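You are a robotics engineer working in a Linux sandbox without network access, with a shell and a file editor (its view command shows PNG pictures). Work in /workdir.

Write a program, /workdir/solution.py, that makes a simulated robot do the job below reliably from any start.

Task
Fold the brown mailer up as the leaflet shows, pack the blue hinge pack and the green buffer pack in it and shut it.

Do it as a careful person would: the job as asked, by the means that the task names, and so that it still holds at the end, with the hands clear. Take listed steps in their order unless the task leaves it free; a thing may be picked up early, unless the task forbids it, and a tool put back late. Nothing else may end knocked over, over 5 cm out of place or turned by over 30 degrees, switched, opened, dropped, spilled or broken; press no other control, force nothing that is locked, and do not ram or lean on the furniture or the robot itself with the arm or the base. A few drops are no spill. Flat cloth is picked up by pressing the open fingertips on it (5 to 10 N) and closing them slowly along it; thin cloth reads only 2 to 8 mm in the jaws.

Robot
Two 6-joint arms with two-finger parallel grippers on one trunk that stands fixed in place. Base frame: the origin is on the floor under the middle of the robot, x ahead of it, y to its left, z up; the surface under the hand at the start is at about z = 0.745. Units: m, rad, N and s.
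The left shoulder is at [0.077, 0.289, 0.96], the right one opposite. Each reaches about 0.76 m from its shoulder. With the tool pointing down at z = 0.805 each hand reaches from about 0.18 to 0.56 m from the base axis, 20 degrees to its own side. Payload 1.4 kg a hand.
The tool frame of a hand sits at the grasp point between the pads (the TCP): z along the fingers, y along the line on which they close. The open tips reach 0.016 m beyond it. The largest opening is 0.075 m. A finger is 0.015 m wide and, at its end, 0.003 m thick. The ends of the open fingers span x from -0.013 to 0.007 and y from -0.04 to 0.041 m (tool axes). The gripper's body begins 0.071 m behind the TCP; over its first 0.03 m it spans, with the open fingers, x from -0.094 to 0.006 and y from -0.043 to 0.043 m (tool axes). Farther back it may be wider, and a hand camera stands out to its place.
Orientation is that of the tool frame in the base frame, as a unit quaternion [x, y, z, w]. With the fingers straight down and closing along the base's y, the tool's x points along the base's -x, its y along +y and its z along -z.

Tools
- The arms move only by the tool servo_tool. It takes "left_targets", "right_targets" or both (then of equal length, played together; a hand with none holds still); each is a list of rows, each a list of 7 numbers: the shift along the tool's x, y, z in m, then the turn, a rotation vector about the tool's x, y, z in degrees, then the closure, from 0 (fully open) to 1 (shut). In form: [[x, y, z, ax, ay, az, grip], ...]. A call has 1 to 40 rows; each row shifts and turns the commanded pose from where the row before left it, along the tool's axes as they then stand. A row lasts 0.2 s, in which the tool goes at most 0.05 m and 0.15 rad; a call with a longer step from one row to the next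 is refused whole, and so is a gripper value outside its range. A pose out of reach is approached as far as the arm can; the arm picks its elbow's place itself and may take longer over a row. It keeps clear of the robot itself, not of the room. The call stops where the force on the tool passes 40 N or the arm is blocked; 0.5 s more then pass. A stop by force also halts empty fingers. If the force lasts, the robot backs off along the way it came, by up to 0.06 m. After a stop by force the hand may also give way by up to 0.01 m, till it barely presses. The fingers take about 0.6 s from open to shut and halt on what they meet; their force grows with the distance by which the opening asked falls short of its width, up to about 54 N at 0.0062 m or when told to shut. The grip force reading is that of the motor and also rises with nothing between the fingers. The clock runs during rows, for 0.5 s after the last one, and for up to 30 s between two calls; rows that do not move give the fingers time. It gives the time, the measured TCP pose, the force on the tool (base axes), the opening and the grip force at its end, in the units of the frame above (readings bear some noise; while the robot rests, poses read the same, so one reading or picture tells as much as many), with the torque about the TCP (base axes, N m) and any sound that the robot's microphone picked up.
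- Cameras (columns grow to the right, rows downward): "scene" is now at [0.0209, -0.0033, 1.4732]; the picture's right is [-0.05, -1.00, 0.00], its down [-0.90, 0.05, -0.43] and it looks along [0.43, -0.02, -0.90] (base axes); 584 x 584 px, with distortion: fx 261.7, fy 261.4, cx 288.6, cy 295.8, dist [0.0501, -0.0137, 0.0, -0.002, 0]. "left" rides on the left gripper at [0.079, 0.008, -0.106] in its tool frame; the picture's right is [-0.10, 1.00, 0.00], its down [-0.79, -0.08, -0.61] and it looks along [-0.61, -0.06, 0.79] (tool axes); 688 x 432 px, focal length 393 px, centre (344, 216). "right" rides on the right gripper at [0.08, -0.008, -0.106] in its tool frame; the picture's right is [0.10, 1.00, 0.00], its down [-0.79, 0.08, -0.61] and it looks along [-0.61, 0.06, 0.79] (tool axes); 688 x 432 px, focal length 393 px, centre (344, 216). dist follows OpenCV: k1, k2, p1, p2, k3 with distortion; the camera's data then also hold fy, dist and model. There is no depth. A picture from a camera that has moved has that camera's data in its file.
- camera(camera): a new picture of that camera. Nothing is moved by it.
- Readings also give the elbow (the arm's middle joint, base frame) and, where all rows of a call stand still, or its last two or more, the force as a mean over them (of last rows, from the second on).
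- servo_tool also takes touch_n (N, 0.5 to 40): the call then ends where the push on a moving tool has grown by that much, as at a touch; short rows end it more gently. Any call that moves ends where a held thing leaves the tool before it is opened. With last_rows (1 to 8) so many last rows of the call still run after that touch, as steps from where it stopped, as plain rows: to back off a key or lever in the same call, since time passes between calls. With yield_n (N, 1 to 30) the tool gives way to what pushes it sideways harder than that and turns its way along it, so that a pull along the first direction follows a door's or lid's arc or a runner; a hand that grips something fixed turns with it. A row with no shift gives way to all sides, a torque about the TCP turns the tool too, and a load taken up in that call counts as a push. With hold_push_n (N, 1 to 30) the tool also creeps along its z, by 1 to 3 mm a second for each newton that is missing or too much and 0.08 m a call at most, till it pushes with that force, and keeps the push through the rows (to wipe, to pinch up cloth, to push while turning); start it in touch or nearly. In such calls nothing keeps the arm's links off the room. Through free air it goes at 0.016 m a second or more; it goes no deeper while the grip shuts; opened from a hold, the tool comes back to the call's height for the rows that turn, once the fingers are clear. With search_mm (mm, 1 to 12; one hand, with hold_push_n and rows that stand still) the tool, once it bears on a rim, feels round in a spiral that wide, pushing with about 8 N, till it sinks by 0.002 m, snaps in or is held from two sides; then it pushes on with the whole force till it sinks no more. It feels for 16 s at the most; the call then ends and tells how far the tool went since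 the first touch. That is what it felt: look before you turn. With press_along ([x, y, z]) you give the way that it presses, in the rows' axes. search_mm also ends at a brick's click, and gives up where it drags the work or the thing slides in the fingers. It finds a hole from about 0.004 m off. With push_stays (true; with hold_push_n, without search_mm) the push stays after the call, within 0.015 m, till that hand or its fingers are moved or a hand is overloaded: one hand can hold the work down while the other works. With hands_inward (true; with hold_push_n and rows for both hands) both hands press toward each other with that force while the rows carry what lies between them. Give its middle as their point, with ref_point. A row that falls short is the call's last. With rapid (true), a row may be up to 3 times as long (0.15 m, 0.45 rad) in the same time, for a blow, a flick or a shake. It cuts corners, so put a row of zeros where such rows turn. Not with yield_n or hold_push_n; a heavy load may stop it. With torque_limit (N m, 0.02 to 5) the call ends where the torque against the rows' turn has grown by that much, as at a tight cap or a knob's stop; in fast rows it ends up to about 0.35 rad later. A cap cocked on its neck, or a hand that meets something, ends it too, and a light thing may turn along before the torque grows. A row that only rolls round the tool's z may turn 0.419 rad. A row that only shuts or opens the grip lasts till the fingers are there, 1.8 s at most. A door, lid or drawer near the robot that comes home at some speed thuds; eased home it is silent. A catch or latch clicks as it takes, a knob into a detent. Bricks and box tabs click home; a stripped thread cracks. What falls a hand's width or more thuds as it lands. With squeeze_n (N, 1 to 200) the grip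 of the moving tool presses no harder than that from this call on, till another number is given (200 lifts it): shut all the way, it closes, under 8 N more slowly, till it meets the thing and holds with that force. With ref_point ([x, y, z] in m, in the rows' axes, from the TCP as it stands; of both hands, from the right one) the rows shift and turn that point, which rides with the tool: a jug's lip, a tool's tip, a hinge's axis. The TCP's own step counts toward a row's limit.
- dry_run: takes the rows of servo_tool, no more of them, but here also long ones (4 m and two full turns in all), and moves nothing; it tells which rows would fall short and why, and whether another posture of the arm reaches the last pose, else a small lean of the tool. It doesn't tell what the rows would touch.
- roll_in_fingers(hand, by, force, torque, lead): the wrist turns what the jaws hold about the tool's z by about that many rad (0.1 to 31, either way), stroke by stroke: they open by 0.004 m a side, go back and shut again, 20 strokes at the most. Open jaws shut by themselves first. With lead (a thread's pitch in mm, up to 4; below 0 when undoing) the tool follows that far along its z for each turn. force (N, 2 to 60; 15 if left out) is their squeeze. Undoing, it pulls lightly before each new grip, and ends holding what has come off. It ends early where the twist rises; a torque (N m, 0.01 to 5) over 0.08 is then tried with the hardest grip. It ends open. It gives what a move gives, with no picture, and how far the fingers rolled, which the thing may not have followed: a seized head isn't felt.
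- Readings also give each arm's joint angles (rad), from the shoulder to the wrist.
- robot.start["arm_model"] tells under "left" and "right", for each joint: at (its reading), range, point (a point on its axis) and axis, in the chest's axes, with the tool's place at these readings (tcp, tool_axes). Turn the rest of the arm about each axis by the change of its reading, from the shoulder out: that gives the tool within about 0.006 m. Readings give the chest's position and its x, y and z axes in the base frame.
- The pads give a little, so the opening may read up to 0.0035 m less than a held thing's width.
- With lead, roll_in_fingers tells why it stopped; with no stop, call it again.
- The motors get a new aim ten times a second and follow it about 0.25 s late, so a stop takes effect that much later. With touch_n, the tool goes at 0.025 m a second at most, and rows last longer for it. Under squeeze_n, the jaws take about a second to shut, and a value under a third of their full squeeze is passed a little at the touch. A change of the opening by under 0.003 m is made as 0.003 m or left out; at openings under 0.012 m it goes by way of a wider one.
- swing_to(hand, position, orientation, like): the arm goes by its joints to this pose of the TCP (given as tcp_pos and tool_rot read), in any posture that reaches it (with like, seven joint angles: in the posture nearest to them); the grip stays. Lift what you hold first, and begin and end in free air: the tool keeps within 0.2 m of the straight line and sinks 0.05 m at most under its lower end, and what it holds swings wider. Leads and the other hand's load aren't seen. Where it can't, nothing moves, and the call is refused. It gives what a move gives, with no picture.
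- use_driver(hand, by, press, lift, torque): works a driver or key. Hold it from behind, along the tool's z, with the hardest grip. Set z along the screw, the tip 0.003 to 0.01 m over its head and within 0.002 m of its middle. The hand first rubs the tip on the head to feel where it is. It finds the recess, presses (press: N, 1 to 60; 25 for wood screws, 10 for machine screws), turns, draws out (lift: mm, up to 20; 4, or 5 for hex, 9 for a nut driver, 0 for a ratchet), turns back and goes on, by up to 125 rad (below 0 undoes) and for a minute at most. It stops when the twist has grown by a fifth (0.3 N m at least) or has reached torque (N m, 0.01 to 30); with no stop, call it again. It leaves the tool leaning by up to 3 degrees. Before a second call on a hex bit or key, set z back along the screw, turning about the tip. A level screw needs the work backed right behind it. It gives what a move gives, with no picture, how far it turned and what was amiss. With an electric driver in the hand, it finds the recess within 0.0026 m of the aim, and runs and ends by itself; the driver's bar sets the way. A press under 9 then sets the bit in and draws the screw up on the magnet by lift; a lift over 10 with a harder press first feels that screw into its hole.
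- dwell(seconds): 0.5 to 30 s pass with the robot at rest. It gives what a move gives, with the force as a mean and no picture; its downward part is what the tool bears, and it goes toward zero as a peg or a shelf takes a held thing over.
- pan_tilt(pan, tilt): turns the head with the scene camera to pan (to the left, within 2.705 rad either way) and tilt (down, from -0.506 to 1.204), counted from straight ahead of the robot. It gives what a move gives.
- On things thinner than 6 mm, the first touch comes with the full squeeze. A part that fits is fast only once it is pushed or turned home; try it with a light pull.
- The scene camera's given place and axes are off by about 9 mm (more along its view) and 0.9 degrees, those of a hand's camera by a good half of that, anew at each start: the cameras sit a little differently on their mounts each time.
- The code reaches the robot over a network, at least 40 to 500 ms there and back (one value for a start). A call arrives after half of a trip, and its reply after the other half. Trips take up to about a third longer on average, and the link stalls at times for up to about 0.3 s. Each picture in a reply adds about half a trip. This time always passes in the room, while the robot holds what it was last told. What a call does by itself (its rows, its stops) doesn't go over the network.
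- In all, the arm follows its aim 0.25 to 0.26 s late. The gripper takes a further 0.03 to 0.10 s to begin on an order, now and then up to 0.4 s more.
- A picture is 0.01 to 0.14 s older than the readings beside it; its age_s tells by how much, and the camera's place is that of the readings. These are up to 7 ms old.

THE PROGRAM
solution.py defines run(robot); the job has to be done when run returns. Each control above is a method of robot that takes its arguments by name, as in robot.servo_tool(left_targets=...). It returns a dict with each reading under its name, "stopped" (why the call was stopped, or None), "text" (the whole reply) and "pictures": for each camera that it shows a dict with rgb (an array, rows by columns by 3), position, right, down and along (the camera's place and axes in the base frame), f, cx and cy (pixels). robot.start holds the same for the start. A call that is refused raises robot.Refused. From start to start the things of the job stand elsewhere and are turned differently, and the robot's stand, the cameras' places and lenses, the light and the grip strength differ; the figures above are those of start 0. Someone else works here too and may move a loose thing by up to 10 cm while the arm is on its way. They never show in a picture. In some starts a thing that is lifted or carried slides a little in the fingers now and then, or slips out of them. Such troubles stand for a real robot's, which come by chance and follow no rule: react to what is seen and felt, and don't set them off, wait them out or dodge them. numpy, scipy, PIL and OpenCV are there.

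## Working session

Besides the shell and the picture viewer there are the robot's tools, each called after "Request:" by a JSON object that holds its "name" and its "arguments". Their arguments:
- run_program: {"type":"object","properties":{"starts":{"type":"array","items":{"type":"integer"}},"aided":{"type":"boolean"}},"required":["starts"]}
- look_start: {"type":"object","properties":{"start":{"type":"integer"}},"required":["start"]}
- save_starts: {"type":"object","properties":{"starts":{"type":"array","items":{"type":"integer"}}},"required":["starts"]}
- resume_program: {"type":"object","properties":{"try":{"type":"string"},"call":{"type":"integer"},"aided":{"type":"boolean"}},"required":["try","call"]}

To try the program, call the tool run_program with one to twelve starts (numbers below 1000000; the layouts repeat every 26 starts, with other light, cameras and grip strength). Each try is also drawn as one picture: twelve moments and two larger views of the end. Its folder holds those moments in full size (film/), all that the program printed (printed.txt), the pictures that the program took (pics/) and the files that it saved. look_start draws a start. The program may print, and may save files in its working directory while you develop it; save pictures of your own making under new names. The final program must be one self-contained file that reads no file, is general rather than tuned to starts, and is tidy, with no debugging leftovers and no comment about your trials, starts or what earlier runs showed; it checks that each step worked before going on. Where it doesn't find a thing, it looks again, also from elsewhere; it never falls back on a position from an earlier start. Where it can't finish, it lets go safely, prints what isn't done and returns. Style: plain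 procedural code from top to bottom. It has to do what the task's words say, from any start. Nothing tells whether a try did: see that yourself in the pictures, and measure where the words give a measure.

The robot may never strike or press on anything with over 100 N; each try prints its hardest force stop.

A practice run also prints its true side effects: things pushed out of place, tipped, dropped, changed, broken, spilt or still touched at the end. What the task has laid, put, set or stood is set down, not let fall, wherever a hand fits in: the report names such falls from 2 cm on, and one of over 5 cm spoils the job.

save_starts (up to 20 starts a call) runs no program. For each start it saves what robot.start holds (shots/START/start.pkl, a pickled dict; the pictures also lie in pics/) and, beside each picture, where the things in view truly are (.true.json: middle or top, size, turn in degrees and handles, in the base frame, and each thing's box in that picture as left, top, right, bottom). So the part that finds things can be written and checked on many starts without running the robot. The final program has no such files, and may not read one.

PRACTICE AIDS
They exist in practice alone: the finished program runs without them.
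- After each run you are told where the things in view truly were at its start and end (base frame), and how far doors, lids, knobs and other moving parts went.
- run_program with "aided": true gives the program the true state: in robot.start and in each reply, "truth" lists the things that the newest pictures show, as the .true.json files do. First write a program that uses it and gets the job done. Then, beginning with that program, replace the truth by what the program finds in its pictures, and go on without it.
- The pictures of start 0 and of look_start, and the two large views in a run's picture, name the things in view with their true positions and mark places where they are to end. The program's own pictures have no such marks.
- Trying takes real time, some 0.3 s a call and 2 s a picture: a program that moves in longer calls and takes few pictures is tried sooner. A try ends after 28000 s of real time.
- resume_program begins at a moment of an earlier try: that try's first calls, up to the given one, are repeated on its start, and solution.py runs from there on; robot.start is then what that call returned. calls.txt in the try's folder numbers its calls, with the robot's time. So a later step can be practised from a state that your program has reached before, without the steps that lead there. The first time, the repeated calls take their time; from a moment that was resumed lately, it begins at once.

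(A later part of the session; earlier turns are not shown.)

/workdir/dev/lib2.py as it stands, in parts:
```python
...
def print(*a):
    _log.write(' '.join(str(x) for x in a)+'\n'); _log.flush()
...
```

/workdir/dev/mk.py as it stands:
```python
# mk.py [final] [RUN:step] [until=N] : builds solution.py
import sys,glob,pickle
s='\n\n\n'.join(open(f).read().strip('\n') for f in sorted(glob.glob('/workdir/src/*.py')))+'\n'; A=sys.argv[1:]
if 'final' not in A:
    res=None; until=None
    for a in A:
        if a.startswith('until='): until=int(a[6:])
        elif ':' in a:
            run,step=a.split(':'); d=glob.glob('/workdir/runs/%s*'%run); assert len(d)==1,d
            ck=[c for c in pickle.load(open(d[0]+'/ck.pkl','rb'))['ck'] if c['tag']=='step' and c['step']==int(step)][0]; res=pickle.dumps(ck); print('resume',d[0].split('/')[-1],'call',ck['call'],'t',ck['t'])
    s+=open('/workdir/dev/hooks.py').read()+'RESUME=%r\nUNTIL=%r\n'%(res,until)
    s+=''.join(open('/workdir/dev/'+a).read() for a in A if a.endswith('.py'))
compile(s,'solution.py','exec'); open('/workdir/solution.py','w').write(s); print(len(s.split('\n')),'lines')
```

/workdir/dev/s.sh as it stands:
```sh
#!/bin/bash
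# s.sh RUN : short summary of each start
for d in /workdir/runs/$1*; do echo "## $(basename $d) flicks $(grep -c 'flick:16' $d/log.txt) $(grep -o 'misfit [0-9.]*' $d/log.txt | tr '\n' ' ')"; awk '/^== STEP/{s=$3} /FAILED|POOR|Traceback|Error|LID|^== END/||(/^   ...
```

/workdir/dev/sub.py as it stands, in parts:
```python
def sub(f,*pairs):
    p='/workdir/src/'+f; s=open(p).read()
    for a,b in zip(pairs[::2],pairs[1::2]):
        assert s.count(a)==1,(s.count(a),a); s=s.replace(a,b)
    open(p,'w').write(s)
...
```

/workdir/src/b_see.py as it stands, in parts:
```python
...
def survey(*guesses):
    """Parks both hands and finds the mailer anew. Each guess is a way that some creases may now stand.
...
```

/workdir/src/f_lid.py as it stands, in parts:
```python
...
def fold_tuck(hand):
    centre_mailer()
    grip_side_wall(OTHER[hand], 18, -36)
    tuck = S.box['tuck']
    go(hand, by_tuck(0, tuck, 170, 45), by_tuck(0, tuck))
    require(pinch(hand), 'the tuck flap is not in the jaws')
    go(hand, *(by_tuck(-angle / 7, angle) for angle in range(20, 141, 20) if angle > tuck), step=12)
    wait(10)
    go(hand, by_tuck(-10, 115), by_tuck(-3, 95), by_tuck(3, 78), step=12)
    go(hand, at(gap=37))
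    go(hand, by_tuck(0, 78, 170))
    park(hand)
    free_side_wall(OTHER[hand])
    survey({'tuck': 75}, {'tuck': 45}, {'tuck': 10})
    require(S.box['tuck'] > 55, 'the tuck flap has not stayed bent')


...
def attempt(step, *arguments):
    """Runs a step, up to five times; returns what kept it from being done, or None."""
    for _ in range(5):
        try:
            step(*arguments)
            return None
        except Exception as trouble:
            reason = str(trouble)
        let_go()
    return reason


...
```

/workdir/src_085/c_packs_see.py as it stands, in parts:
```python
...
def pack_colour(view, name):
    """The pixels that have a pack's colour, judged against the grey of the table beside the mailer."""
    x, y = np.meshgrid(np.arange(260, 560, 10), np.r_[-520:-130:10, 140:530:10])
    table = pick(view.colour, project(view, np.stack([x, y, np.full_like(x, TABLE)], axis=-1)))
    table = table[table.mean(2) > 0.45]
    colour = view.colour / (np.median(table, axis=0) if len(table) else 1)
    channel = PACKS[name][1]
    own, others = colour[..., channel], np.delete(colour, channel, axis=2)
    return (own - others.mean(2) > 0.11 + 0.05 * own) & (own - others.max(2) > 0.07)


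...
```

```bash
cd /workdir; sed -n 140,390p src/b_see.py
```

```text
        for *_, outline in PANELS.values():
            corners = np.array(outline) @ rot_z(yaw)[:2, :2].T + 350
            cv2.fillPoly(shape, [np.int32(corners[:, ::-1] * 4)], 1, shift=4)
        template = np.float32(2.0 * shape - grown(shape, 8))
        scores = cv2.matchTemplate(card, template, cv2.TM_CCORR) / shape.sum()
        row, column = np.unravel_index(scores.argmax(), scores.shape)
        matches.append((scores.max(), box['x'] + 4 * row - reach, box['y'] + 4 * column - reach, yaw))
    score, x, y, yaw = max(matches)
    return score, flat_blank(x, y, box['z'], yaw)


def seen_from(box, position, axes):
    box_axes, origin = frame_of(box)
    return box_axes.T @ (position - origin), box_axes.T @ axes


def blank_edges(view, reach):
    """The blank's outline in a picture, with the shift from each point to the edge that is seen."""
    indices, pixels, normals = rim(view, BLANK, np.clip(reach, 3, 8))
    if len(indices) == 0:
        return indices, pixels, normals, np.zeros(0)
    steps = np.arange(-reach - 7, reach + 7.1, 0.5)
    across = pixels[:, None] + normals[:, None] * steps[:, None]
    warm, lit = pick(view.warm, across), pick(view.light, across) > 0.45
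    drop = (warm[:, 12:-16] - warm[:, 16:-12]) * (lit[:, 22:-6] | lit[:, 28:]) * lit[:, :-28]
    best = drop.argmax(1)
    middle = np.clip(best, 1, drop.shape[1] - 2)
    before, peak, after = (drop[np.arange(len(best)), middle + k] for k in (-1, 0, 1))
    between = np.clip((after - before) / np.maximum(2 * peak - before - after, 1e-6), -1, 1)
    shifts = steps[14 + best] + between / 4
    found = drop.max(1) > 0.05
    return indices[found], pixels[found], normals[found], shifts[found]


def sight_blank(view):
    """The view with its camera placed in the blank's frame by the blank's edges, or None."""
    view = placed(view, *seen_from(S.box, view.position, view.axes))
    view = placed(view, *seen_from(match_blank(view, BLANK, 60, 7.5)[1], view.position, view.axes))
    for reach in (24, 16, 10, 6, 4, 3):
        indices, pixels, normals, shifts = blank_edges(view, reach)
        if len(indices) < 40:
            return None
        points = edge_points(view, BLANK)[0][indices]
        nudged = [placed(view, view.position + d[:3], rotation(d[3:]) @ view.axes) for d in np.eye(6) / 100]
        slopes = np.column_stack([np.sum((project(each, points) - pixels) * normals, axis=1) * 100
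                                  for each in nudged])
        step, information, fitting = robust_step(slopes, shifts, reach / 6, vec(10, 10, 10, 3, 3, 3))
        view = placed(view, view.position + step[:3], rotation(step[3:]) @ view.axes)
    view.covariance = 4 * np.linalg.inv(information + 1e-4 * np.eye(6))
    return view if fitting > max(40, 0.6 * len(indices)) else None


def fingertip_pixels(view, errors):
    """Where the open fingertips belong in a hand camera's picture."""
    half = OPEN / 2 + 1.2
    return project(placed(view, *camera_mount(view.camera, errors)), np.array([[4, -half, 0], [4, half, 0]]))


def find_fingertips(views):
    """The tops of the two dark shapes that stay put in a hand camera's pictures."""
    light, tips = np.percentile([view.light for view in views], 85, axis=0), []
    for left, top in np.int32(fingertip_pixels(views[0], np.zeros(18)) - [65, 70]):
        window = cv2.resize(np.float32(light[top:top + 150, left:left + 130]), None, fx=4, fy=4)
        dark = window < (np.percentile(window, 3) + np.median(window[:80])) / 2
        labels = cv2.connectedComponents(dark.astype('uint8'))[1]
        require(labels[-1].any(), 'a fingertip is not in sight')
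        rows, columns = np.nonzero(labels == np.bincount(labels[-1][labels[-1] > 0]).argmax())
        column = columns[rows < rows.min() + 10].mean()
        tips.append((left + (column + 0.5) / 4 - 0.5, top + rows.min() / 4 - 0.5))
    return np.array(tips)


def adjust(sightings, fingertips, rough):
    """Finds the errors of both arms and the blank's place that explain the hand cameras' pictures."""
    spread = np.r_[np.tile([1.5] * 3 + [3] * 3 + [0.7] * 6 + [4] * 3 + [0.7] * 3, 2), 10, 10, 0.7, 1.5]
    prior = np.r_[np.zeros(36), rough['x'], rough['y'], TABLE, rough['yaw']]
    weights = []
    for view in sightings:
        jacobian = forward(view.camera, view.joints)[2] * np.radians(0.07) * np.repeat([1, 57.3], 3)[:, None]
        covariance = view.covariance + jacobian @ jacobian.T + np.diag(np.repeat([0.3, 0.04], 3) ** 2)
        weights.append(np.linalg.cholesky(np.linalg.inv(covariance)).T)

    def misfit(values):
        errors, parts = dict(left=values[:18], right=values[18:36]), [(values - prior) / spread]
        for view, weight in zip(sightings, weights):
            camera = hand_camera(view.camera, view.joints, errors[view.camera])
            position, axes = seen_from(flat_blank(*values[36:]), *camera)
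            miss = weight @ np.r_[view.position - position, rotation_vector(view.axes @ axes.T)]
            parts.append(miss / (1 + miss @ miss / 30) ** 0.25 if len(sightings) > 6 else miss)
        for view, tips in fingertips:
            parts.append((fingertip_pixels(view, errors[view.camera]) - tips).ravel() / 0.7)
        return np.concatenate(parts)

    place = [S.box[key] for key in ('x', 'y', 'z', 'yaw')]
    values = np.r_[S.arm['left'].errors, S.arm['right'].errors, place]
    result = least_squares(misfit, values, x_scale=spread, max_nfev=8)
    S.arm['left'].errors, S.arm['right'].errors = result.x[:18], result.x[18:36]
    S.box = flat_blank(*result.x[36:])
    return result.fun[40:].std()


def find_blank():
    """The flat blank's rough place, looked for with the head turned several ways if need be."""
    pan, tilt = S.robot.start['head pan, tilt']
    for turn, nod in ((0, 0), (0.3, -0.15), (-0.3, -0.15)):
        S.reply = S.robot.pan_tilt(pan=pan + turn, tilt=tilt + nod)
        score, box = match_blank(look('scene'), flat_blank(380, 20, TABLE, 0), 200, 21)
        if score > 0.3:
            return box
    raise RuntimeError('the flat mailer is not to be seen')


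def calibrate():
    """The arms lie some degrees off their readings; the blank serves as a gauge to measure that."""
    S.scene = None
    for hand in HANDS:
        park(hand)
    S.box = rough = find_blank()
    sightings, fingertips = [], []
    for hand in HANDS:
        views = []
        for (x, y, z), attitude in LOOKS:
            go(hand, at((x - rough['x'], y, z), pointing(*attitude), OPEN))
            views.append(look(hand))
            sightings += filter(None, [sight_blank(views[-1])])
            if len(views) in (1, 3):
                adjust(sightings, fingertips, rough)
        park(hand)
        require(sum(view.camera == hand for view in sightings) >= 6, f'the {hand} camera sees too little')
        fingertips.append((views[0], find_fingertips(views)))
    misfit = adjust(sightings, fingertips, rough)
    view = look('scene')
    now = match_blank(view, rough, 120, 9)[1]
    require(np.hypot(now['x'] - rough['x'], now['y'] - rough['y']) < 7, 'the mailer has been moved')
    require(misfit < 2, 'the pictures of the blank do not agree')
    view = sight_blank(view)
    require(view, 'the edges of the blank are not to be seen')
    for camera in (*HANDS, 'scene'):
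        learn_tones(next(sighting for sighting in sightings + [view] if sighting.camera == camera))
    axes, origin = frame_of(S.box)
    S.scene = SimpleNamespace(position=origin + axes @ view.position, axes=axes @ view.axes,
                              clutter=grown((brownness(view) > 0.35) & ~grown(silhouette(view, BLANK), 3), 1))
    S.lead = 'left' if S.box['y'] < 0 else 'right'


# ---------------------------------------------------------------- following the mailer as it folds

def silhouette(view, box):
    mask = np.zeros(view.light.shape, 'uint8')
    for axes, origin, (*_, outline) in zip(*panel_frames(box), PANELS.values()):
        corners = project(view, np.array(outline) @ axes[:, :2].T + origin)
        cv2.fillPoly(mask, [np.int32(np.round(corners * 16))], 1, shift=4)
    return mask > 0


def learn_tones(sighting):
    """Notes how warm the colours of the table and of the card are to a camera."""
    card, lit = silhouette(sighting, BLANK), sighting.light > 0.45
    warmth = sighting.warm / np.maximum(sighting.light, 0.1)
    table = grown(card, 12) & ~grown(card, 3)
    S.tones[sighting.camera] = [np.median(warmth[part & lit]) for part in (table, grown(card, -2))]


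def brownness(view):
    """About 0 on the table and 1 on card."""
    table, card = S.tones[view.camera]
    return (view.warm - table * view.light) / np.maximum(view.light, 0.2) / (card - table)


def evidence(view):
    """Above 0 where a pixel speaks for card, below 0 where it speaks against it."""
    return np.float32(np.clip(brownness(view) * 1.25, 0, 1) - 0.5) * ~view.clutter


def match_mailer(view, box, reach, turn):
    """The mailer's state, shifted and turned to where its silhouette fits the picture best."""
    field, middle = np.pad(evidence(view), reach), vec(box['x'], box['y'], box['z'] + 50)
    scale = (project(view, middle + np.eye(3)[:2]) - project(view, middle)).T
    matches = []
    for yaw in box['yaw'] + np.arange(-turn, turn + 0.1, 3):
        mask = np.uint8(silhouette(view, dict(box, yaw=yaw)))
        left, top, width, height = cv2.boundingRect(mask)
        scores = cv2.matchTemplate(field[top:top + height + 2 * reach, left:left + width + 2 * reach],
                                   np.float32(mask[top:top + height, left:left + width]), cv2.TM_CCORR)
        row, column = np.unravel_index(scores.argmax(), scores.shape)
        matches.append((scores.max(), *np.linalg.solve(scale, vec(column - reach, row - reach)), yaw))
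    _, x, y, yaw = max(matches)
    return dict(box, x=box['x'] + x, y=box['y'] + y, yaw=yaw)


def fit_mailer(view, box, slack):
    """Fits the mailer's place and the creases that have slack; also gives the share of edges that fit."""
    prior, slack = box, dict(slack, x=30, y=30, yaw=10)
    brown, warm = np.float32(brownness(view)), np.float32(view.warm - S.tones[view.camera][0] * view.light)
    for reach in (6, 5, 4, 3, 2, 2, 2):
        indices, pixels, normals = rim(view, box, 2.5)
        steps = np.arange(-reach - 3, reach + 3.1, 0.25)
        across = pixels[:, None] + normals[:, None] * steps[:, None]
        warmth, card = pick(warm, across), pick(brown, across)
        drop = (warmth[:, 8:-16] - warmth[:, 16:-8]) * (card[:, 24:] < 0.4) * (card[:, :-24] > 0.5)
        found = (drop.max(1) > 0.03) & (pick(np.float32(view.clutter), across).max(1) < 0.5)
        nudged = [edge_points(view, dict(box, **{name: box[name] + 0.1}))[0][indices] for name in slack]
        slopes = np.column_stack([np.sum((project(view, p) - pixels) * normals, axis=1) * 10 for p in nudged])
        towards = vec(*(prior[name] - box[name] for name in slack))
        step, _, fitting = robust_step(slopes[found], steps[12 + drop.argmax(1)][found], reach / 3,
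                                       vec(*slack.values()), towards)
        box = dict(box, **{name: box[name] + change for name, change in zip(slack, step)})
    return box, fitting / len(indices)


def likeliest(view, boxes):
    field = evidence(view)
    return max(boxes, key=lambda box: field[silhouette(view, box)].sum())


def survey(*guesses):
    """Parks both hands and finds the mailer anew. Each guess is a way that some creases may now stand.

    Those creases are measured, too, unless the best guess has them exactly flat or exactly square.
    """
    for hand in HANDS:
        park(hand)
    for reach, turn in ((20, 9), (60, 30)):
        view = look('scene')
        boxes = [match_mailer(view, dict(S.box, **guess), reach, turn) for guess in guesses or [{}]]
        box = likeliest(view, boxes)
        slack = {name: 6 if 5 < box[name] < 85 and name != 'front' else 2
                 for name in PANELS if box[name] not in (0, 90)}
        box, share = fit_mailer(view, box, slack)
        if share > 0.45:
            S.box.update({name: box[name] for name in {'x', 'y', 'yaw', 'back'}.union(*guesses)})
            return view
    raise RuntimeError('the mailer does not look as it should')


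def side_view(hand):
    """A hand camera's picture from beside the mailer, for creases that do not show from above."""
    go(hand, at((0, 240, 160), pointing(-90, 15, -90), OPEN))
    view = look(hand)
    park(hand)
    return view


def sticks_out(view, name):
    """Whether card is seen where a panel would be if it had not been folded."""
    patch = silhouette(view, dict(S.box, **{name: 0})) & ~silhouette(view, S.box)
    return evidence(view)[patch].mean() > 0.15
```

```bash
cd /workdir; grep -h "SURVEY fold_tuck" -A1 runs/095*/log.txt runs/085*/log.txt | grep -v "^--" | paste - - | sed 's/  */ /g' | sed -E 's/TRUE.*(Tuck=[0-9]+).*/TRUE \1/' | cut -c1-150; ls runs/095_start132/pics | grep scene.png | tr '\n' ' '; grep -c "SURVEY" runs/095_start132/log.txt; grep "SURVEY" runs/095_start132/log.txt | cut -c1-130 | tail -22
```

```text
346 SURVEY fold_tuck:13 at 418 4 -0.1 moved 0 1 q=0.90 miss=735 extra=0 F=88 B=90 Lid=1 Tuck=45 	 TRUE Tuck=77
369 SURVEY fold_tuck:13 at 418 4 -0.0 moved -0 0 q=0.92 miss=723 extra=0 F=88 B=90 Lid=1 Tuck=75 	 TRUE Tuck=66
365 SURVEY fold_tuck:13 at 413 -1 1.9 moved -1 1 q=0.90 miss=1248 extra=0 F=88 B=90 Lid=1 Tuck=76 	 TRUE Tuck=76
383 SURVEY fold_tuck:13 at 414 3 2.1 moved -2 1 q=0.90 miss=748 extra=0 F=88 B=90 Lid=1 Tuck=76 	 TRUE Tuck=76
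352 SURVEY fold_tuck:13 at 415 3 2.1 moved -1 2 q=0.88 miss=1076 extra=1 F=88 B=90 Lid=1 Tuck=76 	 TRUE Tuck=76
364 SURVEY fold_tuck:13 at 414 -5 0.5 moved -2 -3 q=0.93 miss=986 extra=0 F=88 B=90 Lid=1 Tuck=76 	 TRUE Tuck=76
388 SURVEY fold_tuck:13 at 412 -3 2.1 moved -1 1 q=0.90 miss=759 extra=0 F=88 B=90 Lid=1 Tuck=77 	 TRUE Tuck=78
365 SURVEY fold_tuck:13 at 413 6 -0.9 moved -1 2 q=0.90 miss=1073 extra=0 F=88 B=90 Lid=1 Tuck=76 	 TRUE Tuck=77
350 SURVEY fold_tuck:13 at 417 -1 0.2 moved -2 -2 q=0.90 miss=1247 extra=2 F=88 B=90 Lid=1 Tuck=76 	 TRUE Tuck=76
340 SURVEY fold_tuck:13 at 413 1 1.7 moved -1 -1 q=0.89 miss=988 extra=0 F=88 B=90 Lid=1 Tuck=76 	 TRUE Tuck=77
368 SURVEY fold_tuck:13 at 412 4 2.3 moved -2 2 q=0.90 miss=766 extra=0 F=88 B=89 Lid=1 Tuck=76 	 TRUE Tuck=76
356 SURVEY fold_tuck:13 at 412 2 2.0 moved -2 -0 q=0.92 miss=940 extra=0 F=88 B=90 Lid=1 Tuck=76 	 TRUE Tuck=76
361 SURVEY fold_tuck:13 at 416 4 1.6 moved -2 2 q=0.92 miss=984 extra=0 F=88 B=89 Lid=1 Tuck=76 	 TRUE Tuck=74
360 SURVEY fold_tuck:13 at 416 1 1.9 moved -3 1 q=0.91 miss=977 extra=0 F=88 B=90 Lid=1 Tuck=76 	 TRUE Tuck=77
366 SURVEY fold_tuck:13 at 413 2 1.2 moved -1 2 q=0.92 miss=1021 extra=0 F=88 B=89 Lid=1 Tuck=76 	 TRUE Tuck=74
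355 SURVEY fold_tuck:13 at 416 1 0.9 moved -1 2 q=0.90 miss=780 extra=0 F=88 B=90 Lid=1 Tuck=76 	 TRUE Tuck=72
538 SURVEY fold_tuck:13 at 417 0 0.3 moved -0 -0 q=0.92 miss=951 extra=0 F=88 B=90 Lid=1 Tuck=76 	 TRUE Tuck=75
392 SURVEY fold_tuck:13 at 419 2 1.0 moved -1 2 q=0.93 miss=953 extra=1 F=88 B=91 Lid=1 Tuck=76 	 TRUE Tuck=76
371 SURVEY fold_tuck:13 at 414 -1 0.6 moved -3 -1 q=0.94 miss=810 extra=0 F=88 B=90 Lid=1 Tuck=76 	 TRUE Tuck=76
348 SURVEY fold_tuck:13 at 419 -0 -0.3 moved -2 -0 q=0.91 miss=830 extra=3 F=88 B=90 Lid=1 Tuck=76 	 TRUE Tuck=73
389 SURVEY fold_tuck:13 at 414 -0 0.4 moved -0 2 q=0.87 miss=1279 extra=1 F=88 B=90 Lid=1 Tuck=76 	 TRUE Tuck=75
364 SURVEY fold_tuck:13 at 415 0 0.4 moved -1 3 q=0.89 miss=965 extra=0 F=88 B=90 Lid=1 Tuck=76 	 TRUE Tuck=77
379 SURVEY fold_tuck:13 at 417 2 -0.2 moved -0 1 q=0.88 miss=891 extra=1 F=88 B=91 Lid=1 Tuck=76 	 TRUE Tuck=76
360 SURVEY fold_tuck:13 at 417 1 0.8 moved -1 3 q=0.89 miss=1246 extra=0 F=88 B=90 Lid=1 Tuck=76 	 TRUE Tuck=75
000_scene.png 010_scene.png 065_scene.png 066_scene.png 076_scene.png 101_scene.png 128_scene.png 129_scene.png 144_scene.png 145_scene.png 166_scene.png 171_scene.png 191_scene.png 196_scene.png 244_scene.png 251_scene.png 252_scene.png 253_scene.png 263_scene.png 324_scene.png 331_scene.png 332_scene.png 333_scene.png 334_scene.png 350_scene.png 351_scene.png 352_scene.png 368_scene.png 369_scene.png 388_scene.png 393_scene.png 412_scene.png 413_scene.png 414_scene.png 437_scene.png 438_scene.png 439_scene.png 462_scene.png 463_scene.png 464_scene.png 465_scene.png 478_scene.png 483_scene.png 502_scene.png 41
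292 SURVEY pack:2 at 417 2 -0.5 moved -0 -0 q=0.91 miss=0 extra=0 F=88 B=89 Lid=1 
293 SURVEY centre_mailer:3 at 417 2 -0.6 moved -0 0 q=0.91 miss=0 extra=0 F=88 B=89 Lid=1 
309 SURVEY pack:7 at 417 2 -0.5 moved 0 -0 q=0.92 miss=443 extra=0 F=88 B=89 Lid=1 
310 SURVEY pack:2 at 418 2 -0.6 moved 0 0 q=0.89 miss=441 extra=0 F=88 B=89 Lid=1 
311 SURVEY centre_mailer:3 at 417 2 -0.6 moved -0 -0 q=0.90 miss=442 extra=0 F=88 B=89 Lid=1 
327 SURVEY pack:7 at 417 2 -0.6 moved 0 0 q=0.90 miss=719 extra=0 F=88 B=89 Lid=1 
328 SURVEY centre_mailer:3 at 418 2 -0.6 moved 0 -0 q=0.89 miss=715 extra=0 F=88 B=89 Lid=1 
346 SURVEY fold_tuck:13 at 418 4 -0.1 moved 0 1 q=0.90 miss=735 extra=0 F=88 B=90 Lid=1 Tuck=45 
351 SURVEY centre_mailer:3 at 418 4 -0.2 moved 0 0 q=0.92 miss=734 extra=0 F=88 B=90 Lid=1 Tuck=45 
369 SURVEY fold_tuck:13 at 418 4 -0.0 moved -0 0 q=0.92 miss=723 extra=0 F=88 B=90 Lid=1 Tuck=75 
370 SURVEY survey_wing:2 at 418 4 0.0 moved -0 0 q=0.91 miss=718 extra=0 F=88 B=90 Lid=1 Tuck=75 lW=-0 
371 SURVEY centre_mailer:3 at 418 4 0.0 moved 0 -0 q=0.92 miss=721 extra=0 F=88 B=90 Lid=1 Tuck=75 lW=-0 
393 SURVEY survey_wing:2 at 418 4 0.1 moved 0 -0 q=0.87 miss=738 extra=0 F=88 B=89 Lid=1 Tuck=75 lW=90 
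394 SURVEY survey_wing:2 at 418 4 0.0 moved 0 0 q=0.90 miss=732 extra=0 F=88 B=88 Lid=1 Tuck=75 lW=90 rW=2 
395 SURVEY centre_mailer:3 at 418 4 0.1 moved 0 -0 q=0.90 miss=721 extra=0 F=88 B=89 Lid=1 Tuck=75 lW=90 rW=2 
417 SURVEY survey_wing:2 at 419 4 0.0 moved 1 0 q=0.87 miss=758 extra=0 F=88 B=89 Lid=1 Tuck=75 lW=90 rW=89 
418 SURVEY tip_lid:2 at 418 4 0.1 moved -0 -0 q=0.90 miss=762 extra=0 F=88 B=89 Lid=1 Tuck=75 lW=90 rW=89 
419 SURVEY survey_wing:2 at 418 4 -0.0 moved -0 0 q=0.89 miss=758 extra=0 F=88 B=89 Lid=1 Tuck=75 lW=90 rW=89 
420 SURVEY survey_wing:2 at 419 4 -0.0 moved 0 0 q=0.89 miss=749 extra=0 F=88 B=89 Lid=1 Tuck=75 lW=90 rW=89 
433 SURVEY measure_lid:2 at 418 4 -0.2 moved -1 -0 q=0.96 miss=183 extra=0 F=88 B=91 Lid=34 Tuck=75 lW=90 rW=89 
438 SURVEY shut_lid:4 at 418 4 -0.3 moved 0 -0 q=0.93 miss=181 extra=0 F=88 B=91 Lid=39 Tuck=75 lW=90 rW=89 
456 SURVEY measure_lid:2 at 419 3 -0.2 moved 1 -0 q=0.94 miss=1 extra=0 F=88 B=92 Lid=34 Tuck=75 lW=90 rW=89 
```

```bash
cd /workdir; cat >> /tmp/t.py <<'E'
print('scene casts',np.round(100*np.percentile([r[1] for r in R if 'scene' in r[5]],(50,90,100))))
print('hand casts',np.round(100*np.percentile([r[1] for r in R if 'scene' not in r[5]],(50,90,99,100))))
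E
python3 /tmp/t.py | tail -2
python3 - <<'E'
import sys; sys.path.insert(0,'dev')
from sub import *
sub('c_packs_see.py','''    table = table[table.mean(2) > 0.45]
''','''    table = table[(table.mean(2) > 0.45) & (np.ptp(table, axis=2) < 0.35 * table.mean(2))]
''')
sub('b_see.py',"if len(views) in (1, 3):","if sightings and len(views) in (1, 3):")
sub('f_lid.py',"survey({'tuck': 75}, {'tuck': 45}, {'tuck': 10})","survey({'tuck': 75}, {'tuck': 10})")
E
grep -h "INJAWS" runs/095*/log.txt | sed 's/  */ /g' | cut -c1-100 | head -60
```

```text
scene casts [ 4.  9. 13.]
hand casts [ 4. 11. 23. 28.]
299 INJAWS 3.568176648779229 true [ 5.1 -1. 5.9] 0
301 INJAWS 5.778460059363624 true [ 3.5 -0.6 5. ] 1
317 INJAWS 3.844360889799539 true [ 4.4 -1.1 4.3] 0
319 INJAWS 4.095515197659054 true [ 2.7 -1.3 3.9] 0
318 INJAWS 2.507605475973321 true [ 2.8 -1.3 3.8] 0
320 INJAWS 2.8766391229820982 true [ 2. -0.3 3.4] 2
336 INJAWS 2.3811130305772394 true [ 3.1 -1.9 4.8] 0
338 INJAWS 3.2286977803247368 true [ 3.3 -0.2 2.6] 0
327 INJAWS 2.390010821845877 true [3. 1.5 4.1] 0
329 INJAWS 3.4310116870039664 true [ 0.2 -1.1 5. ] 2
345 INJAWS 0.5629672155483902 true [ 0.7 -0.9 1.7] 0
354 INJAWS 3.6050775373369035 true [ 3.2 -1.7 4.2] 0
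356 INJAWS 3.417656559973487 true [ 1.8 -0.7 3.3] 0
296 INJAWS 2.053886443400579 true [ 3.4 -1.3 6.1] 0
298 INJAWS 4.481365224384042 true [ 0.1 -0.9 6.3] 2
314 INJAWS 4.295717654453149 true [ 0.4 -0.7 4.4] 0
323 INJAWS 4.166289092907228 true [ 0.8 -0. 5.4] 0
325 INJAWS 5.677840539914968 true [ 0.1 -0.6 3.8] 0
317 INJAWS 4.738156331957896 true [ 4.6 -1.6 6.5] 0
319 INJAWS 6.677889099110011 true [ 4. -2. 4.8] 1
335 INJAWS 5.384259495828005 true [ 3.4 -0.4 4.5] 0
337 INJAWS 6.061102997642131 true [2.5 1.3 3.6] 1
341 INJAWS 3.703635937467297 true [ 2.8 -2.2 7. ] 0
343 INJAWS 6.9190558166651215 true [ 2.4 -1.5 5.8] 2
359 INJAWS 2.054893144097065 true [ 1.1 -6.4 3.3] 0
361 INJAWS 0.8531986404227752 true [-0.1 -2. 3.1] 0
318 INJAWS 0.09053930187096881 true [ 2.4 -4.4 3.9] 0
320 INJAWS 0.8023276744340322 true [ 0.6 -1.6 0.9] 2
336 INJAWS 4.229388548140577 true [2.4 0.3 5.6] 0
338 INJAWS 5.6695994258915015 true [ 3.4 -0.8 5.3] 1
303 INJAWS 3.144696380992464 true [3.2 1. 5.7] 0
305 INJAWS 5.231415574460364 true [ 2.3 -0.7 6.2] 2
321 INJAWS 2.711522618914749 true [6.4 0.4 3.9] 0
323 INJAWS 2.294603980183375 true [4. 0. 2.] 0
293 INJAWS 3.835498127965387 true [ 4.6 -3.6 6.1] 0
295 INJAWS 5.9041954108360954 true [ 2.4 -0.8 5.7] 0
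311 INJAWS 4.228914314941761 true [ 4.4 -1.2 5. ] 0
313 INJAWS 5.043302364834119 true [ 3.6 -0.6 3.2] 0
303 INJAWS 0.0238532343996809 true [-0.5 0.3 4.8] 0
312 INJAWS 1.2653431467656944 true [ 0.7 -0.2 5.2] 0
314 INJAWS 3.107590287162026 true [ 0. -0.5 6. ] 1
330 INJAWS 1.3987327066546342 true [ 1.9 -1.3 3.5] 0
339 INJAWS 1.3655962742494054 true [ 1.9 -1.6 2.8] 0
341 INJAWS 1.1166449590993324 true [ 1.2 -0.9 1.4] 0
309 INJAWS 2.3948304751514016 true [1.1 0.3 5.3] 0
311 INJAWS 3.178462806300459 true [0.6 1.6 5.6] 1
327 INJAWS 2.9431585081230907 true [ 6.5 -5.6 4.6] 0
329 INJAWS 3.5550818913431854 true [ 4.4 -3.1 1. ] 0
```

```bash
cd /workdir; python3 - <<'E'
import sys; sys.path.insert(0,'dev')
from sub import *
sub('f_lid.py','''up to five times; returns what kept it from being done, or None."""
    for _ in range(5):''','''up to seven times; returns what kept it from being done, or None."""
    for _ in range(7):''')
E
python3 dev/mk.py 095_start138:8
```

```text
resume 095_start138 call 303 t 781.0
1760 lines
```

Request:
{"name": "resume_program", "arguments": {"try": "095_start138", "call": 303, "aided": true}}

```text
start 138: the program ran to its end; ended at 1202 s after 150 calls; force stops 0; side effects: none; picture: runs/096_start138/film.png
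truly, at the start (base frame, m): brown mailer middle [0.375, -0.025, 0.746], turned -90.0 degrees; blue hinge pack middle [0.415, 0.324, 0.755], turned 0.0 degrees; brown mailer inside top [0.379, -0.025, 0.748], turned -90.0 degrees; green buffer pack middle [0.36, -0.349, 0.754], turned -101.0 degrees; brown mailer left front ear middle [0.276, 0.11, 0.746], turned to -0.0 degrees (shut 90.0, open 0.0); brown mailer left outer wall middle [0.375, 0.117, 0.746], turned to 0.0 degrees (shut 90.0, open 0.0); brown mailer left wall top middle [0.375, 0.155, 0.746], turned to 0.0 degrees (shut 90.0, open 0.0); brown mailer left inner wall middle [0.375, 0.192, 0.746], turned to 0.0 degrees (shut 90.0, open 0.0); brown mailer front wall middle [0.275, -0.025, 0.746], turned to 0.0 degrees (shut 90.0, open 0.0); brown mailer left back ear middle [0.474, 0.11, 0.746], turned to 0.0 degrees (shut 90.0, open 0.0); brown mailer right front ear middle [0.276, -0.16, 0.746], turned to -0.0 degrees (shut 90.0, open 0.0); brown mailer right outer wall middle [0.375, -0.167, 0.746], turned to 0.0 degrees (shut 90.0, open 0.0); brown mailer right wall top middle [0.375, -0.205, 0.746], turned to 0.0 degrees (shut 90.0, open 0.0); brown mailer back wall middle [0.476, -0.025, 0.746], turned to -0.0 degrees (shut 90.0, open 0.0); brown mailer right inner wall middle [0.375, -0.242, 0.746], turned to 0.0 degrees (shut 90.0, open 0.0); brown mailer left lid wing middle [0.576, 0.098, 0.746], turned to 0.0 degrees (shut 90.0, open 0.0)
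truly, at the end (base frame, m): brown mailer left wall top middle [0.399, 0.114, 0.815], turned to 86.5 degrees (shut 90.0, open 0.0); brown mailer right wall top middle [0.408, -0.096, 0.815], turned to 87.5 degrees (shut 90.0, open 0.0); brown mailer left outer wall middle [0.399, 0.118, 0.781], turned to 89.6 degrees (shut 90.0, open 0.0); brown mailer right outer wall middle [0.408, -0.099, 0.781], turned to 89.6 degrees (shut 90.0, open 0.0); brown mailer left inner wall middle [0.399, 0.11, 0.781], turned to 92.9 degrees (shut 90.0, open 0.0); brown mailer right inner wall middle [0.408, -0.092, 0.781], turned to 91.8 degrees (shut 90.0, open 0.0); brown mailer left lid wing middle [0.4, 0.104, 0.787], turned to 94.7 degrees (shut 90.0, open 0.0); brown mailer right lid wing middle [0.408, -0.087, 0.787], turned to 92.0 degrees (shut 90.0, open 0.0); brown mailer front wall middle [0.337, 0.006, 0.78], turned to 89.2 degrees (shut 90.0, open 0.0); brown mailer lid middle [0.404, 0.009, 0.812], turned to 90.9 degrees (shut 90.0, open 0.0)
truly, parts that move: brown mailer left front ear turns from 90 (shut) to 0 (open) degrees: -0 at the start, -3.3 to 126 on the way, 89.6 at the end; brown mailer left outer wall turns from 90 (shut) to 0 (open) degrees: 0 at the start, -0.1 to 94.3 on the way, 89.6 at the end; brown mailer left wall top turns from 90 (shut) to 0 (open) degrees: 0 at the start, -0.3 to 89.3 on the way, 86.5 at the end; brown mailer left inner wall turns from 90 (shut) to 0 (open) degrees: 0 at the start, 0 to 110.3 on the way, 92.9 at the end; brown mailer front wall turns from 90 (shut) to 0 (open) degrees: 0 at the start, 0 to 136.9 on the way, 89.2 at the end; brown mailer left back ear turns from 90 (shut) to 0 (open) degrees: 0 at the start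, -13.3 to 128 on the way, 89.6 at the end; brown mailer right front ear turns from 90 (shut) to 0 (open) degrees: -0 at the start, -3.3 to 155.2 on the way, 89.6 at the end; brown mailer right outer wall turns from 90 (shut) to 0 (open) degrees: 0 at the start, 0 to 90.4 on the way, 89.6 at the end
```

```bash
cd /workdir; dev/s.sh 096; python3 dev/mk.py final; awk 'length>110' solution.py; grep -n -i "truth\|debug\|open(\|pickle" solution.py; python3 -m pyflakes solution.py 2>&1 | head; rm -rf src_096; cp -r src src_096; cp solution.py final_097.py
```

```text
## 096_start138 flicks 0 
  [9]   ! 334 stopped in row 1 (right hand): the held thing left the tool; the commanded pose is now the measured one []
  [13] 430 LID 41 true 41.3
  [14] 453 LID 87 true 90.9
  [14] == END t=1202 box [0 1 0] -0 B=91 F=89 Lid=91 Tuck=89 lI=93 lO=90 lT=86 lW=95 lbe=90 lfe=90 rI=92 rO=90 rT=88 rW=92 rbe=90 rfe=90
1656 lines
python3.13: No module named pyflakes
```

Request:
{"name": "run_program", "arguments": {"starts": [242,243,244,245,246,247,248,249,250,251,252,253]}}

```text
start 242: the program ran to its end; ended at 1317 s after 458 calls; force stops 0; side effects: none; picture: runs/097_start242/film.png
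truly, at the start (base frame, m): brown mailer middle [0.375, -0.025, 0.746], turned -90.0 degrees; blue hinge pack middle [0.415, 0.324, 0.755], turned 0.0 degrees; brown mailer inside top [0.379, -0.025, 0.748], turned -90.0 degrees; green buffer pack middle [0.36, -0.349, 0.754], turned -101.0 degrees; brown mailer left front ear middle [0.276, 0.11, 0.746], turned to -0.0 degrees (shut 90.0, open 0.0); brown mailer left outer wall middle [0.375, 0.117, 0.746], turned to 0.0 degrees (shut 90.0, open 0.0); brown mailer left wall top middle [0.375, 0.155, 0.746], turned to 0.0 degrees (shut 90.0, open 0.0); brown mailer left inner wall middle [0.375, 0.192, 0.746], turned to 0.0 degrees (shut 90.0, open 0.0); brown mailer right front ear middle [0.276, -0.16, 0.746], turned to -0.0 degrees (shut 90.0, open 0.0); brown mailer right outer wall middle [0.375, -0.167, 0.746], turned to 0.0 degrees (shut 90.0, open 0.0); brown mailer right wall top middle [0.375, -0.205, 0.746], turned to 0.0 degrees (shut 90.0, open 0.0); brown mailer front wall middle [0.275, -0.025, 0.746], turned to 0.0 degrees (shut 90.0, open 0.0); brown mailer right inner wall middle [0.375, -0.242, 0.746], turned to 0.0 degrees (shut 90.0, open 0.0); brown mailer left back ear middle [0.474, 0.11, 0.746], turned to 0.0 degrees (shut 90.0, open 0.0); brown mailer right back ear middle [0.474, -0.16, 0.746], turned to 0.0 degrees (shut 90.0, open 0.0); brown mailer back wall middle [0.476, -0.025, 0.746], turned to -0.0 degrees (shut 90.0, open 0.0)
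truly, at the end (base frame, m): brown mailer right wall top middle [0.407, -0.099, 0.814], turned to 90.7 degrees (shut 90.0, open 0.0); brown mailer left wall top middle [0.4, 0.112, 0.815], turned to 86.7 degrees (shut 90.0, open 0.0); brown mailer right outer wall middle [0.407, -0.102, 0.781], turned to 89.6 degrees (shut 90.0, open 0.0); brown mailer left outer wall middle [0.4, 0.115, 0.781], turned to 89.6 degrees (shut 90.0, open 0.0); brown mailer right inner wall middle [0.407, -0.095, 0.781], turned to 88.7 degrees (shut 90.0, open 0.0); brown mailer right lid wing middle [0.407, -0.089, 0.787], turned to 92.8 degrees (shut 90.0, open 0.0); brown mailer left inner wall middle [0.4, 0.108, 0.781], turned to 92.7 degrees (shut 90.0, open 0.0); brown mailer left lid wing middle [0.4, 0.102, 0.787], turned to 93.9 degrees (shut 90.0, open 0.0); brown mailer front wall middle [0.337, 0.004, 0.78], turned to 89.2 degrees (shut 90.0, open 0.0); brown mailer lid middle [0.404, 0.006, 0.812], turned to 90.9 degrees (shut 90.0, open 0.0)
truly, parts that move: brown mailer left front ear turns from 90 (shut) to 0 (open) degrees: -0 at the start, -3 to 125.7 on the way, 89.6 at the end; brown mailer left outer wall turns from 90 (shut) to 0 (open) degrees: 0 at the start, -0.1 to 94.7 on the way, 89.6 at the end; brown mailer left wall top turns from 90 (shut) to 0 (open) degrees: 0 at the start, -0.3 to 89.4 on the way, 86.7 at the end; brown mailer left inner wall turns from 90 (shut) to 0 (open) degrees: 0 at the start, 0 to 112.8 on the way, 92.7 at the end; brown mailer right front ear turns from 90 (shut) to 0 (open) degrees: -0 at the start, -3 to 153.7 on the way, 89.6 at the end; brown mailer right outer wall turns from 90 (shut) to 0 (open) degrees: 0 at the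 start, 0 to 90.4 on the way, 89.6 at the end; brown mailer right wall top turns from 90 (shut) to 0 (open) degrees: 0 at the start, 0 to 95 on the way, 90.7 at the end; brown mailer front wall turns from 90 (shut) to 0 (open) degrees: 0 at the start, 0 to 136.7 on the way, 89.2 at the end

start 243: the program ran to its end; ended at 1322 s after 511 calls; force stops 0; side effects: none; picture: runs/097_start243/film.png
truly, at the start (base frame, m): brown mailer middle [0.425, -0.025, 0.746], turned -90.0 degrees; blue hinge pack middle [0.4, 0.334, 0.755], turned 59.0 degrees; brown mailer inside top [0.429, -0.025, 0.748], turned -90.0 degrees; green buffer pack middle [0.457, -0.368, 0.754], turned -97.0 degrees; brown mailer right front ear middle [0.326, -0.16, 0.746], turned to -0.0 degrees (shut 90.0, open 0.0); brown mailer left front ear middle [0.326, 0.11, 0.746], turned to -0.0 degrees (shut 90.0, open 0.0); brown mailer front wall middle [0.325, -0.025, 0.746], turned to 0.0 degrees (shut 90.0, open 0.0); brown mailer right outer wall middle [0.425, -0.167, 0.746], turned to 0.0 degrees (shut 90.0, open 0.0); brown mailer right wall top middle [0.425, -0.205, 0.746], turned to 0.0 degrees (shut 90.0, open 0.0); brown mailer right inner wall middle [0.425, -0.242, 0.746], turned to 0.0 degrees (shut 90.0, open 0.0); brown mailer left outer wall middle [0.425, 0.117, 0.746], turned to 0.0 degrees (shut 90.0, open 0.0); brown mailer left wall top middle [0.425, 0.155, 0.746], turned to 0.0 degrees (shut 90.0, open 0.0); brown mailer left inner wall middle [0.425, 0.192, 0.746], turned to 0.0 degrees (shut 90.0, open 0.0); brown mailer right back ear middle [0.524, -0.16, 0.746], turned to 0.0 degrees (shut 90.0, open 0.0); brown mailer back wall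 middle [0.526, -0.025, 0.746], turned to -0.0 degrees (shut 90.0, open 0.0); brown mailer left back ear middle [0.524, 0.11, 0.746], turned to 0.0 degrees (shut 90.0, open 0.0)
truly, at the end (base frame, m): brown mailer left wall top middle [0.427, 0.092, 0.815], turned to 85.9 degrees (shut 90.0, open 0.0); brown mailer left outer wall middle [0.427, 0.095, 0.781], turned to 89.6 degrees (shut 90.0, open 0.0); brown mailer right wall top middle [0.418, -0.119, 0.814], turned to 90.5 degrees (shut 90.0, open 0.0); brown mailer left inner wall middle [0.426, 0.088, 0.781], turned to 93.5 degrees (shut 90.0, open 0.0); brown mailer left lid wing middle [0.426, 0.082, 0.787], turned to 93.0 degrees (shut 90.0, open 0.0); brown mailer right outer wall middle [0.417, -0.122, 0.781], turned to 89.6 degrees (shut 90.0, open 0.0); brown mailer right inner wall middle [0.418, -0.115, 0.781], turned to 88.8 degrees (shut 90.0, open 0.0); brown mailer right lid wing middle [0.418, -0.109, 0.787], turned to 94.0 degrees (shut 90.0, open 0.0); brown mailer front wall middle [0.355, -0.011, 0.78], turned to 89.2 degrees (shut 90.0, open 0.0); brown mailer lid middle [0.422, -0.014, 0.812], turned to 90.9 degrees (shut 90.0, open 0.0)
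truly, parts that move: brown mailer right front ear turns from 90 (shut) to 0 (open) degrees: -0 at the start, -2.5 to 152.5 on the way, 89.6 at the end; brown mailer left front ear turns from 90 (shut) to 0 (open) degrees: -0 at the start, -2.5 to 124.6 on the way, 89.6 at the end; brown mailer front wall turns from 90 (shut) to 0 (open) degrees: 0 at the start, 0 to 136.4 on the way, 89.2 at the end; brown mailer right outer wall turns from 90 (shut) to 0 (open) degrees: 0 at the start, 0 to 90.4 on the way, 89.6 at the end; brown mailer right wall top turns from 90 (shut) to 0 (open) degrees: 0 at the start, -0.5 to 91.7 on the way, 90.5 at the end; brown mailer right inner wall turns from 90 (shut) to 0 (open) degrees: 0 at the start, -0.5 to 108.9 on the way, 88.8 at the end; brown mailer left outer wall turns from 90 (shut) to 0 (open) degrees: 0 at the start, -0.1 to 95.1 on the way, 89.6 at the end; brown mailer left wall top turns from 90 (shut) to 0 (open) degrees: 0 at the start, -0.1 to 88 on the way, 85.9 at the end

start 244: the program ran to its end; ended at 1270 s after 461 calls; force stops 0; side effects: none; picture: runs/097_start244/film.png
truly, at the start (base frame, m): brown mailer middle [0.375, -0.025, 0.746], turned -90.0 degrees; blue hinge pack middle [0.356, 0.336, 0.755], turned -169.0 degrees; brown mailer inside top [0.379, -0.025, 0.748], turned -90.0 degrees; green buffer pack middle [0.397, -0.375, 0.754], turned -105.0 degrees; brown mailer right front ear middle [0.276, -0.16, 0.746], turned to -0.0 degrees (shut 90.0, open 0.0); brown mailer left front ear middle [0.276, 0.11, 0.746], turned to -0.0 degrees (shut 90.0, open 0.0); brown mailer right outer wall middle [0.375, -0.167, 0.746], turned to 0.0 degrees (shut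 90.0, open 0.0); brown mailer left outer wall middle [0.375, 0.117, 0.746], turned to 0.0 degrees (shut 90.0, open 0.0); brown mailer left wall top middle [0.375, 0.155, 0.746], turned to 0.0 degrees (shut 90.0, open 0.0); brown mailer right wall top middle [0.375, -0.205, 0.746], turned to 0.0 degrees (shut 90.0, open 0.0); brown mailer left inner wall middle [0.375, 0.192, 0.746], turned to 0.0 degrees (shut 90.0, open 0.0); brown mailer front wall middle [0.275, -0.025, 0.746], turned to 0.0 degrees (shut 90.0, open 0.0); brown mailer right inner wall middle [0.375, -0.242, 0.746], turned to 0.0 degrees (shut 90.0, open 0.0); brown mailer right back ear middle [0.474, -0.16, 0.746], turned to 0.0 degrees (shut 90.0, open 0.0); brown mailer left back ear middle [0.474, 0.11, 0.746], turned to 0.0 degrees (shut 90.0, open 0.0); brown mailer back wall middle [0.476, -0.025, 0.746], turned to -0.0 degrees (shut 90.0, open 0.0)
truly, at the end (base frame, m): brown mailer right wall top middle [0.418, -0.092, 0.815], turned to 90.1 degrees (shut 90.0, open 0.0); brown mailer left wall top middle [0.409, 0.118, 0.815], turned to 86.8 degrees (shut 90.0, open 0.0); brown mailer right outer wall middle [0.418, -0.096, 0.781], turned to 89.6 degrees (shut 90.0, open 0.0); brown mailer left outer wall middle [0.409, 0.121, 0.781], turned to 89.6 degrees (shut 90.0, open 0.0); brown mailer right inner wall middle [0.418, -0.088, 0.781], turned to 89.3 degrees (shut 90.0, open 0.0); brown mailer right lid wing middle [0.417, -0.083, 0.787], turned to 92.1 degrees (shut 90.0, open 0.0); brown mailer left inner wall middle [0.409, 0.114, 0.781], turned to 92.5 degrees (shut 90.0, open 0.0); brown mailer left lid wing middle [0.409, 0.108, 0.787], turned to 93.2 degrees (shut 90.0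, open 0.0); brown mailer front wall middle [0.346, 0.01, 0.78], turned to 89.2 degrees (shut 90.0, open 0.0); brown mailer lid middle [0.413, 0.013, 0.812], turned to 90.9 degrees (shut 90.0, open 0.0)
truly, parts that move: brown mailer right front ear turns from 90 (shut) to 0 (open) degrees: -0 at the start, -3.1 to 154.8 on the way, 89.6 at the end; brown mailer left front ear turns from 90 (shut) to 0 (open) degrees: -0 at the start, -3.1 to 124 on the way, 89.6 at the end; brown mailer right outer wall turns from 90 (shut) to 0 (open) degrees: 0 at the start, -0.1 to 90.4 on the way, 89.6 at the end; brown mailer left outer wall turns from 90 (shut) to 0 (open) degrees: 0 at the start, 0 to 95.5 on the way, 89.6 at the end; brown mailer left wall top turns from 90 (shut) to 0 (open) degrees: 0 at the start, -0.3 to 89.2 on the way, 86.8 at the end; brown mailer right wall top turns from 90 (shut) to 0 (open) degrees: 0 at the start, 0 to 96.5 on the way, 90.1 at the end; brown mailer left inner wall turns from 90 (shut) to 0 (open) degrees: 0 at the start, 0 to 113.6 on the way, 92.5 at the end; brown mailer front wall turns from 90 (shut) to 0 (open) degrees: 0 at the start, 0 to 136.8 on the way, 89.2 at the end

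start 245: the program ran to its end; ended at 1136 s after 437 calls; force stops 0; side effects: none; picture: runs/097_start245/film.png
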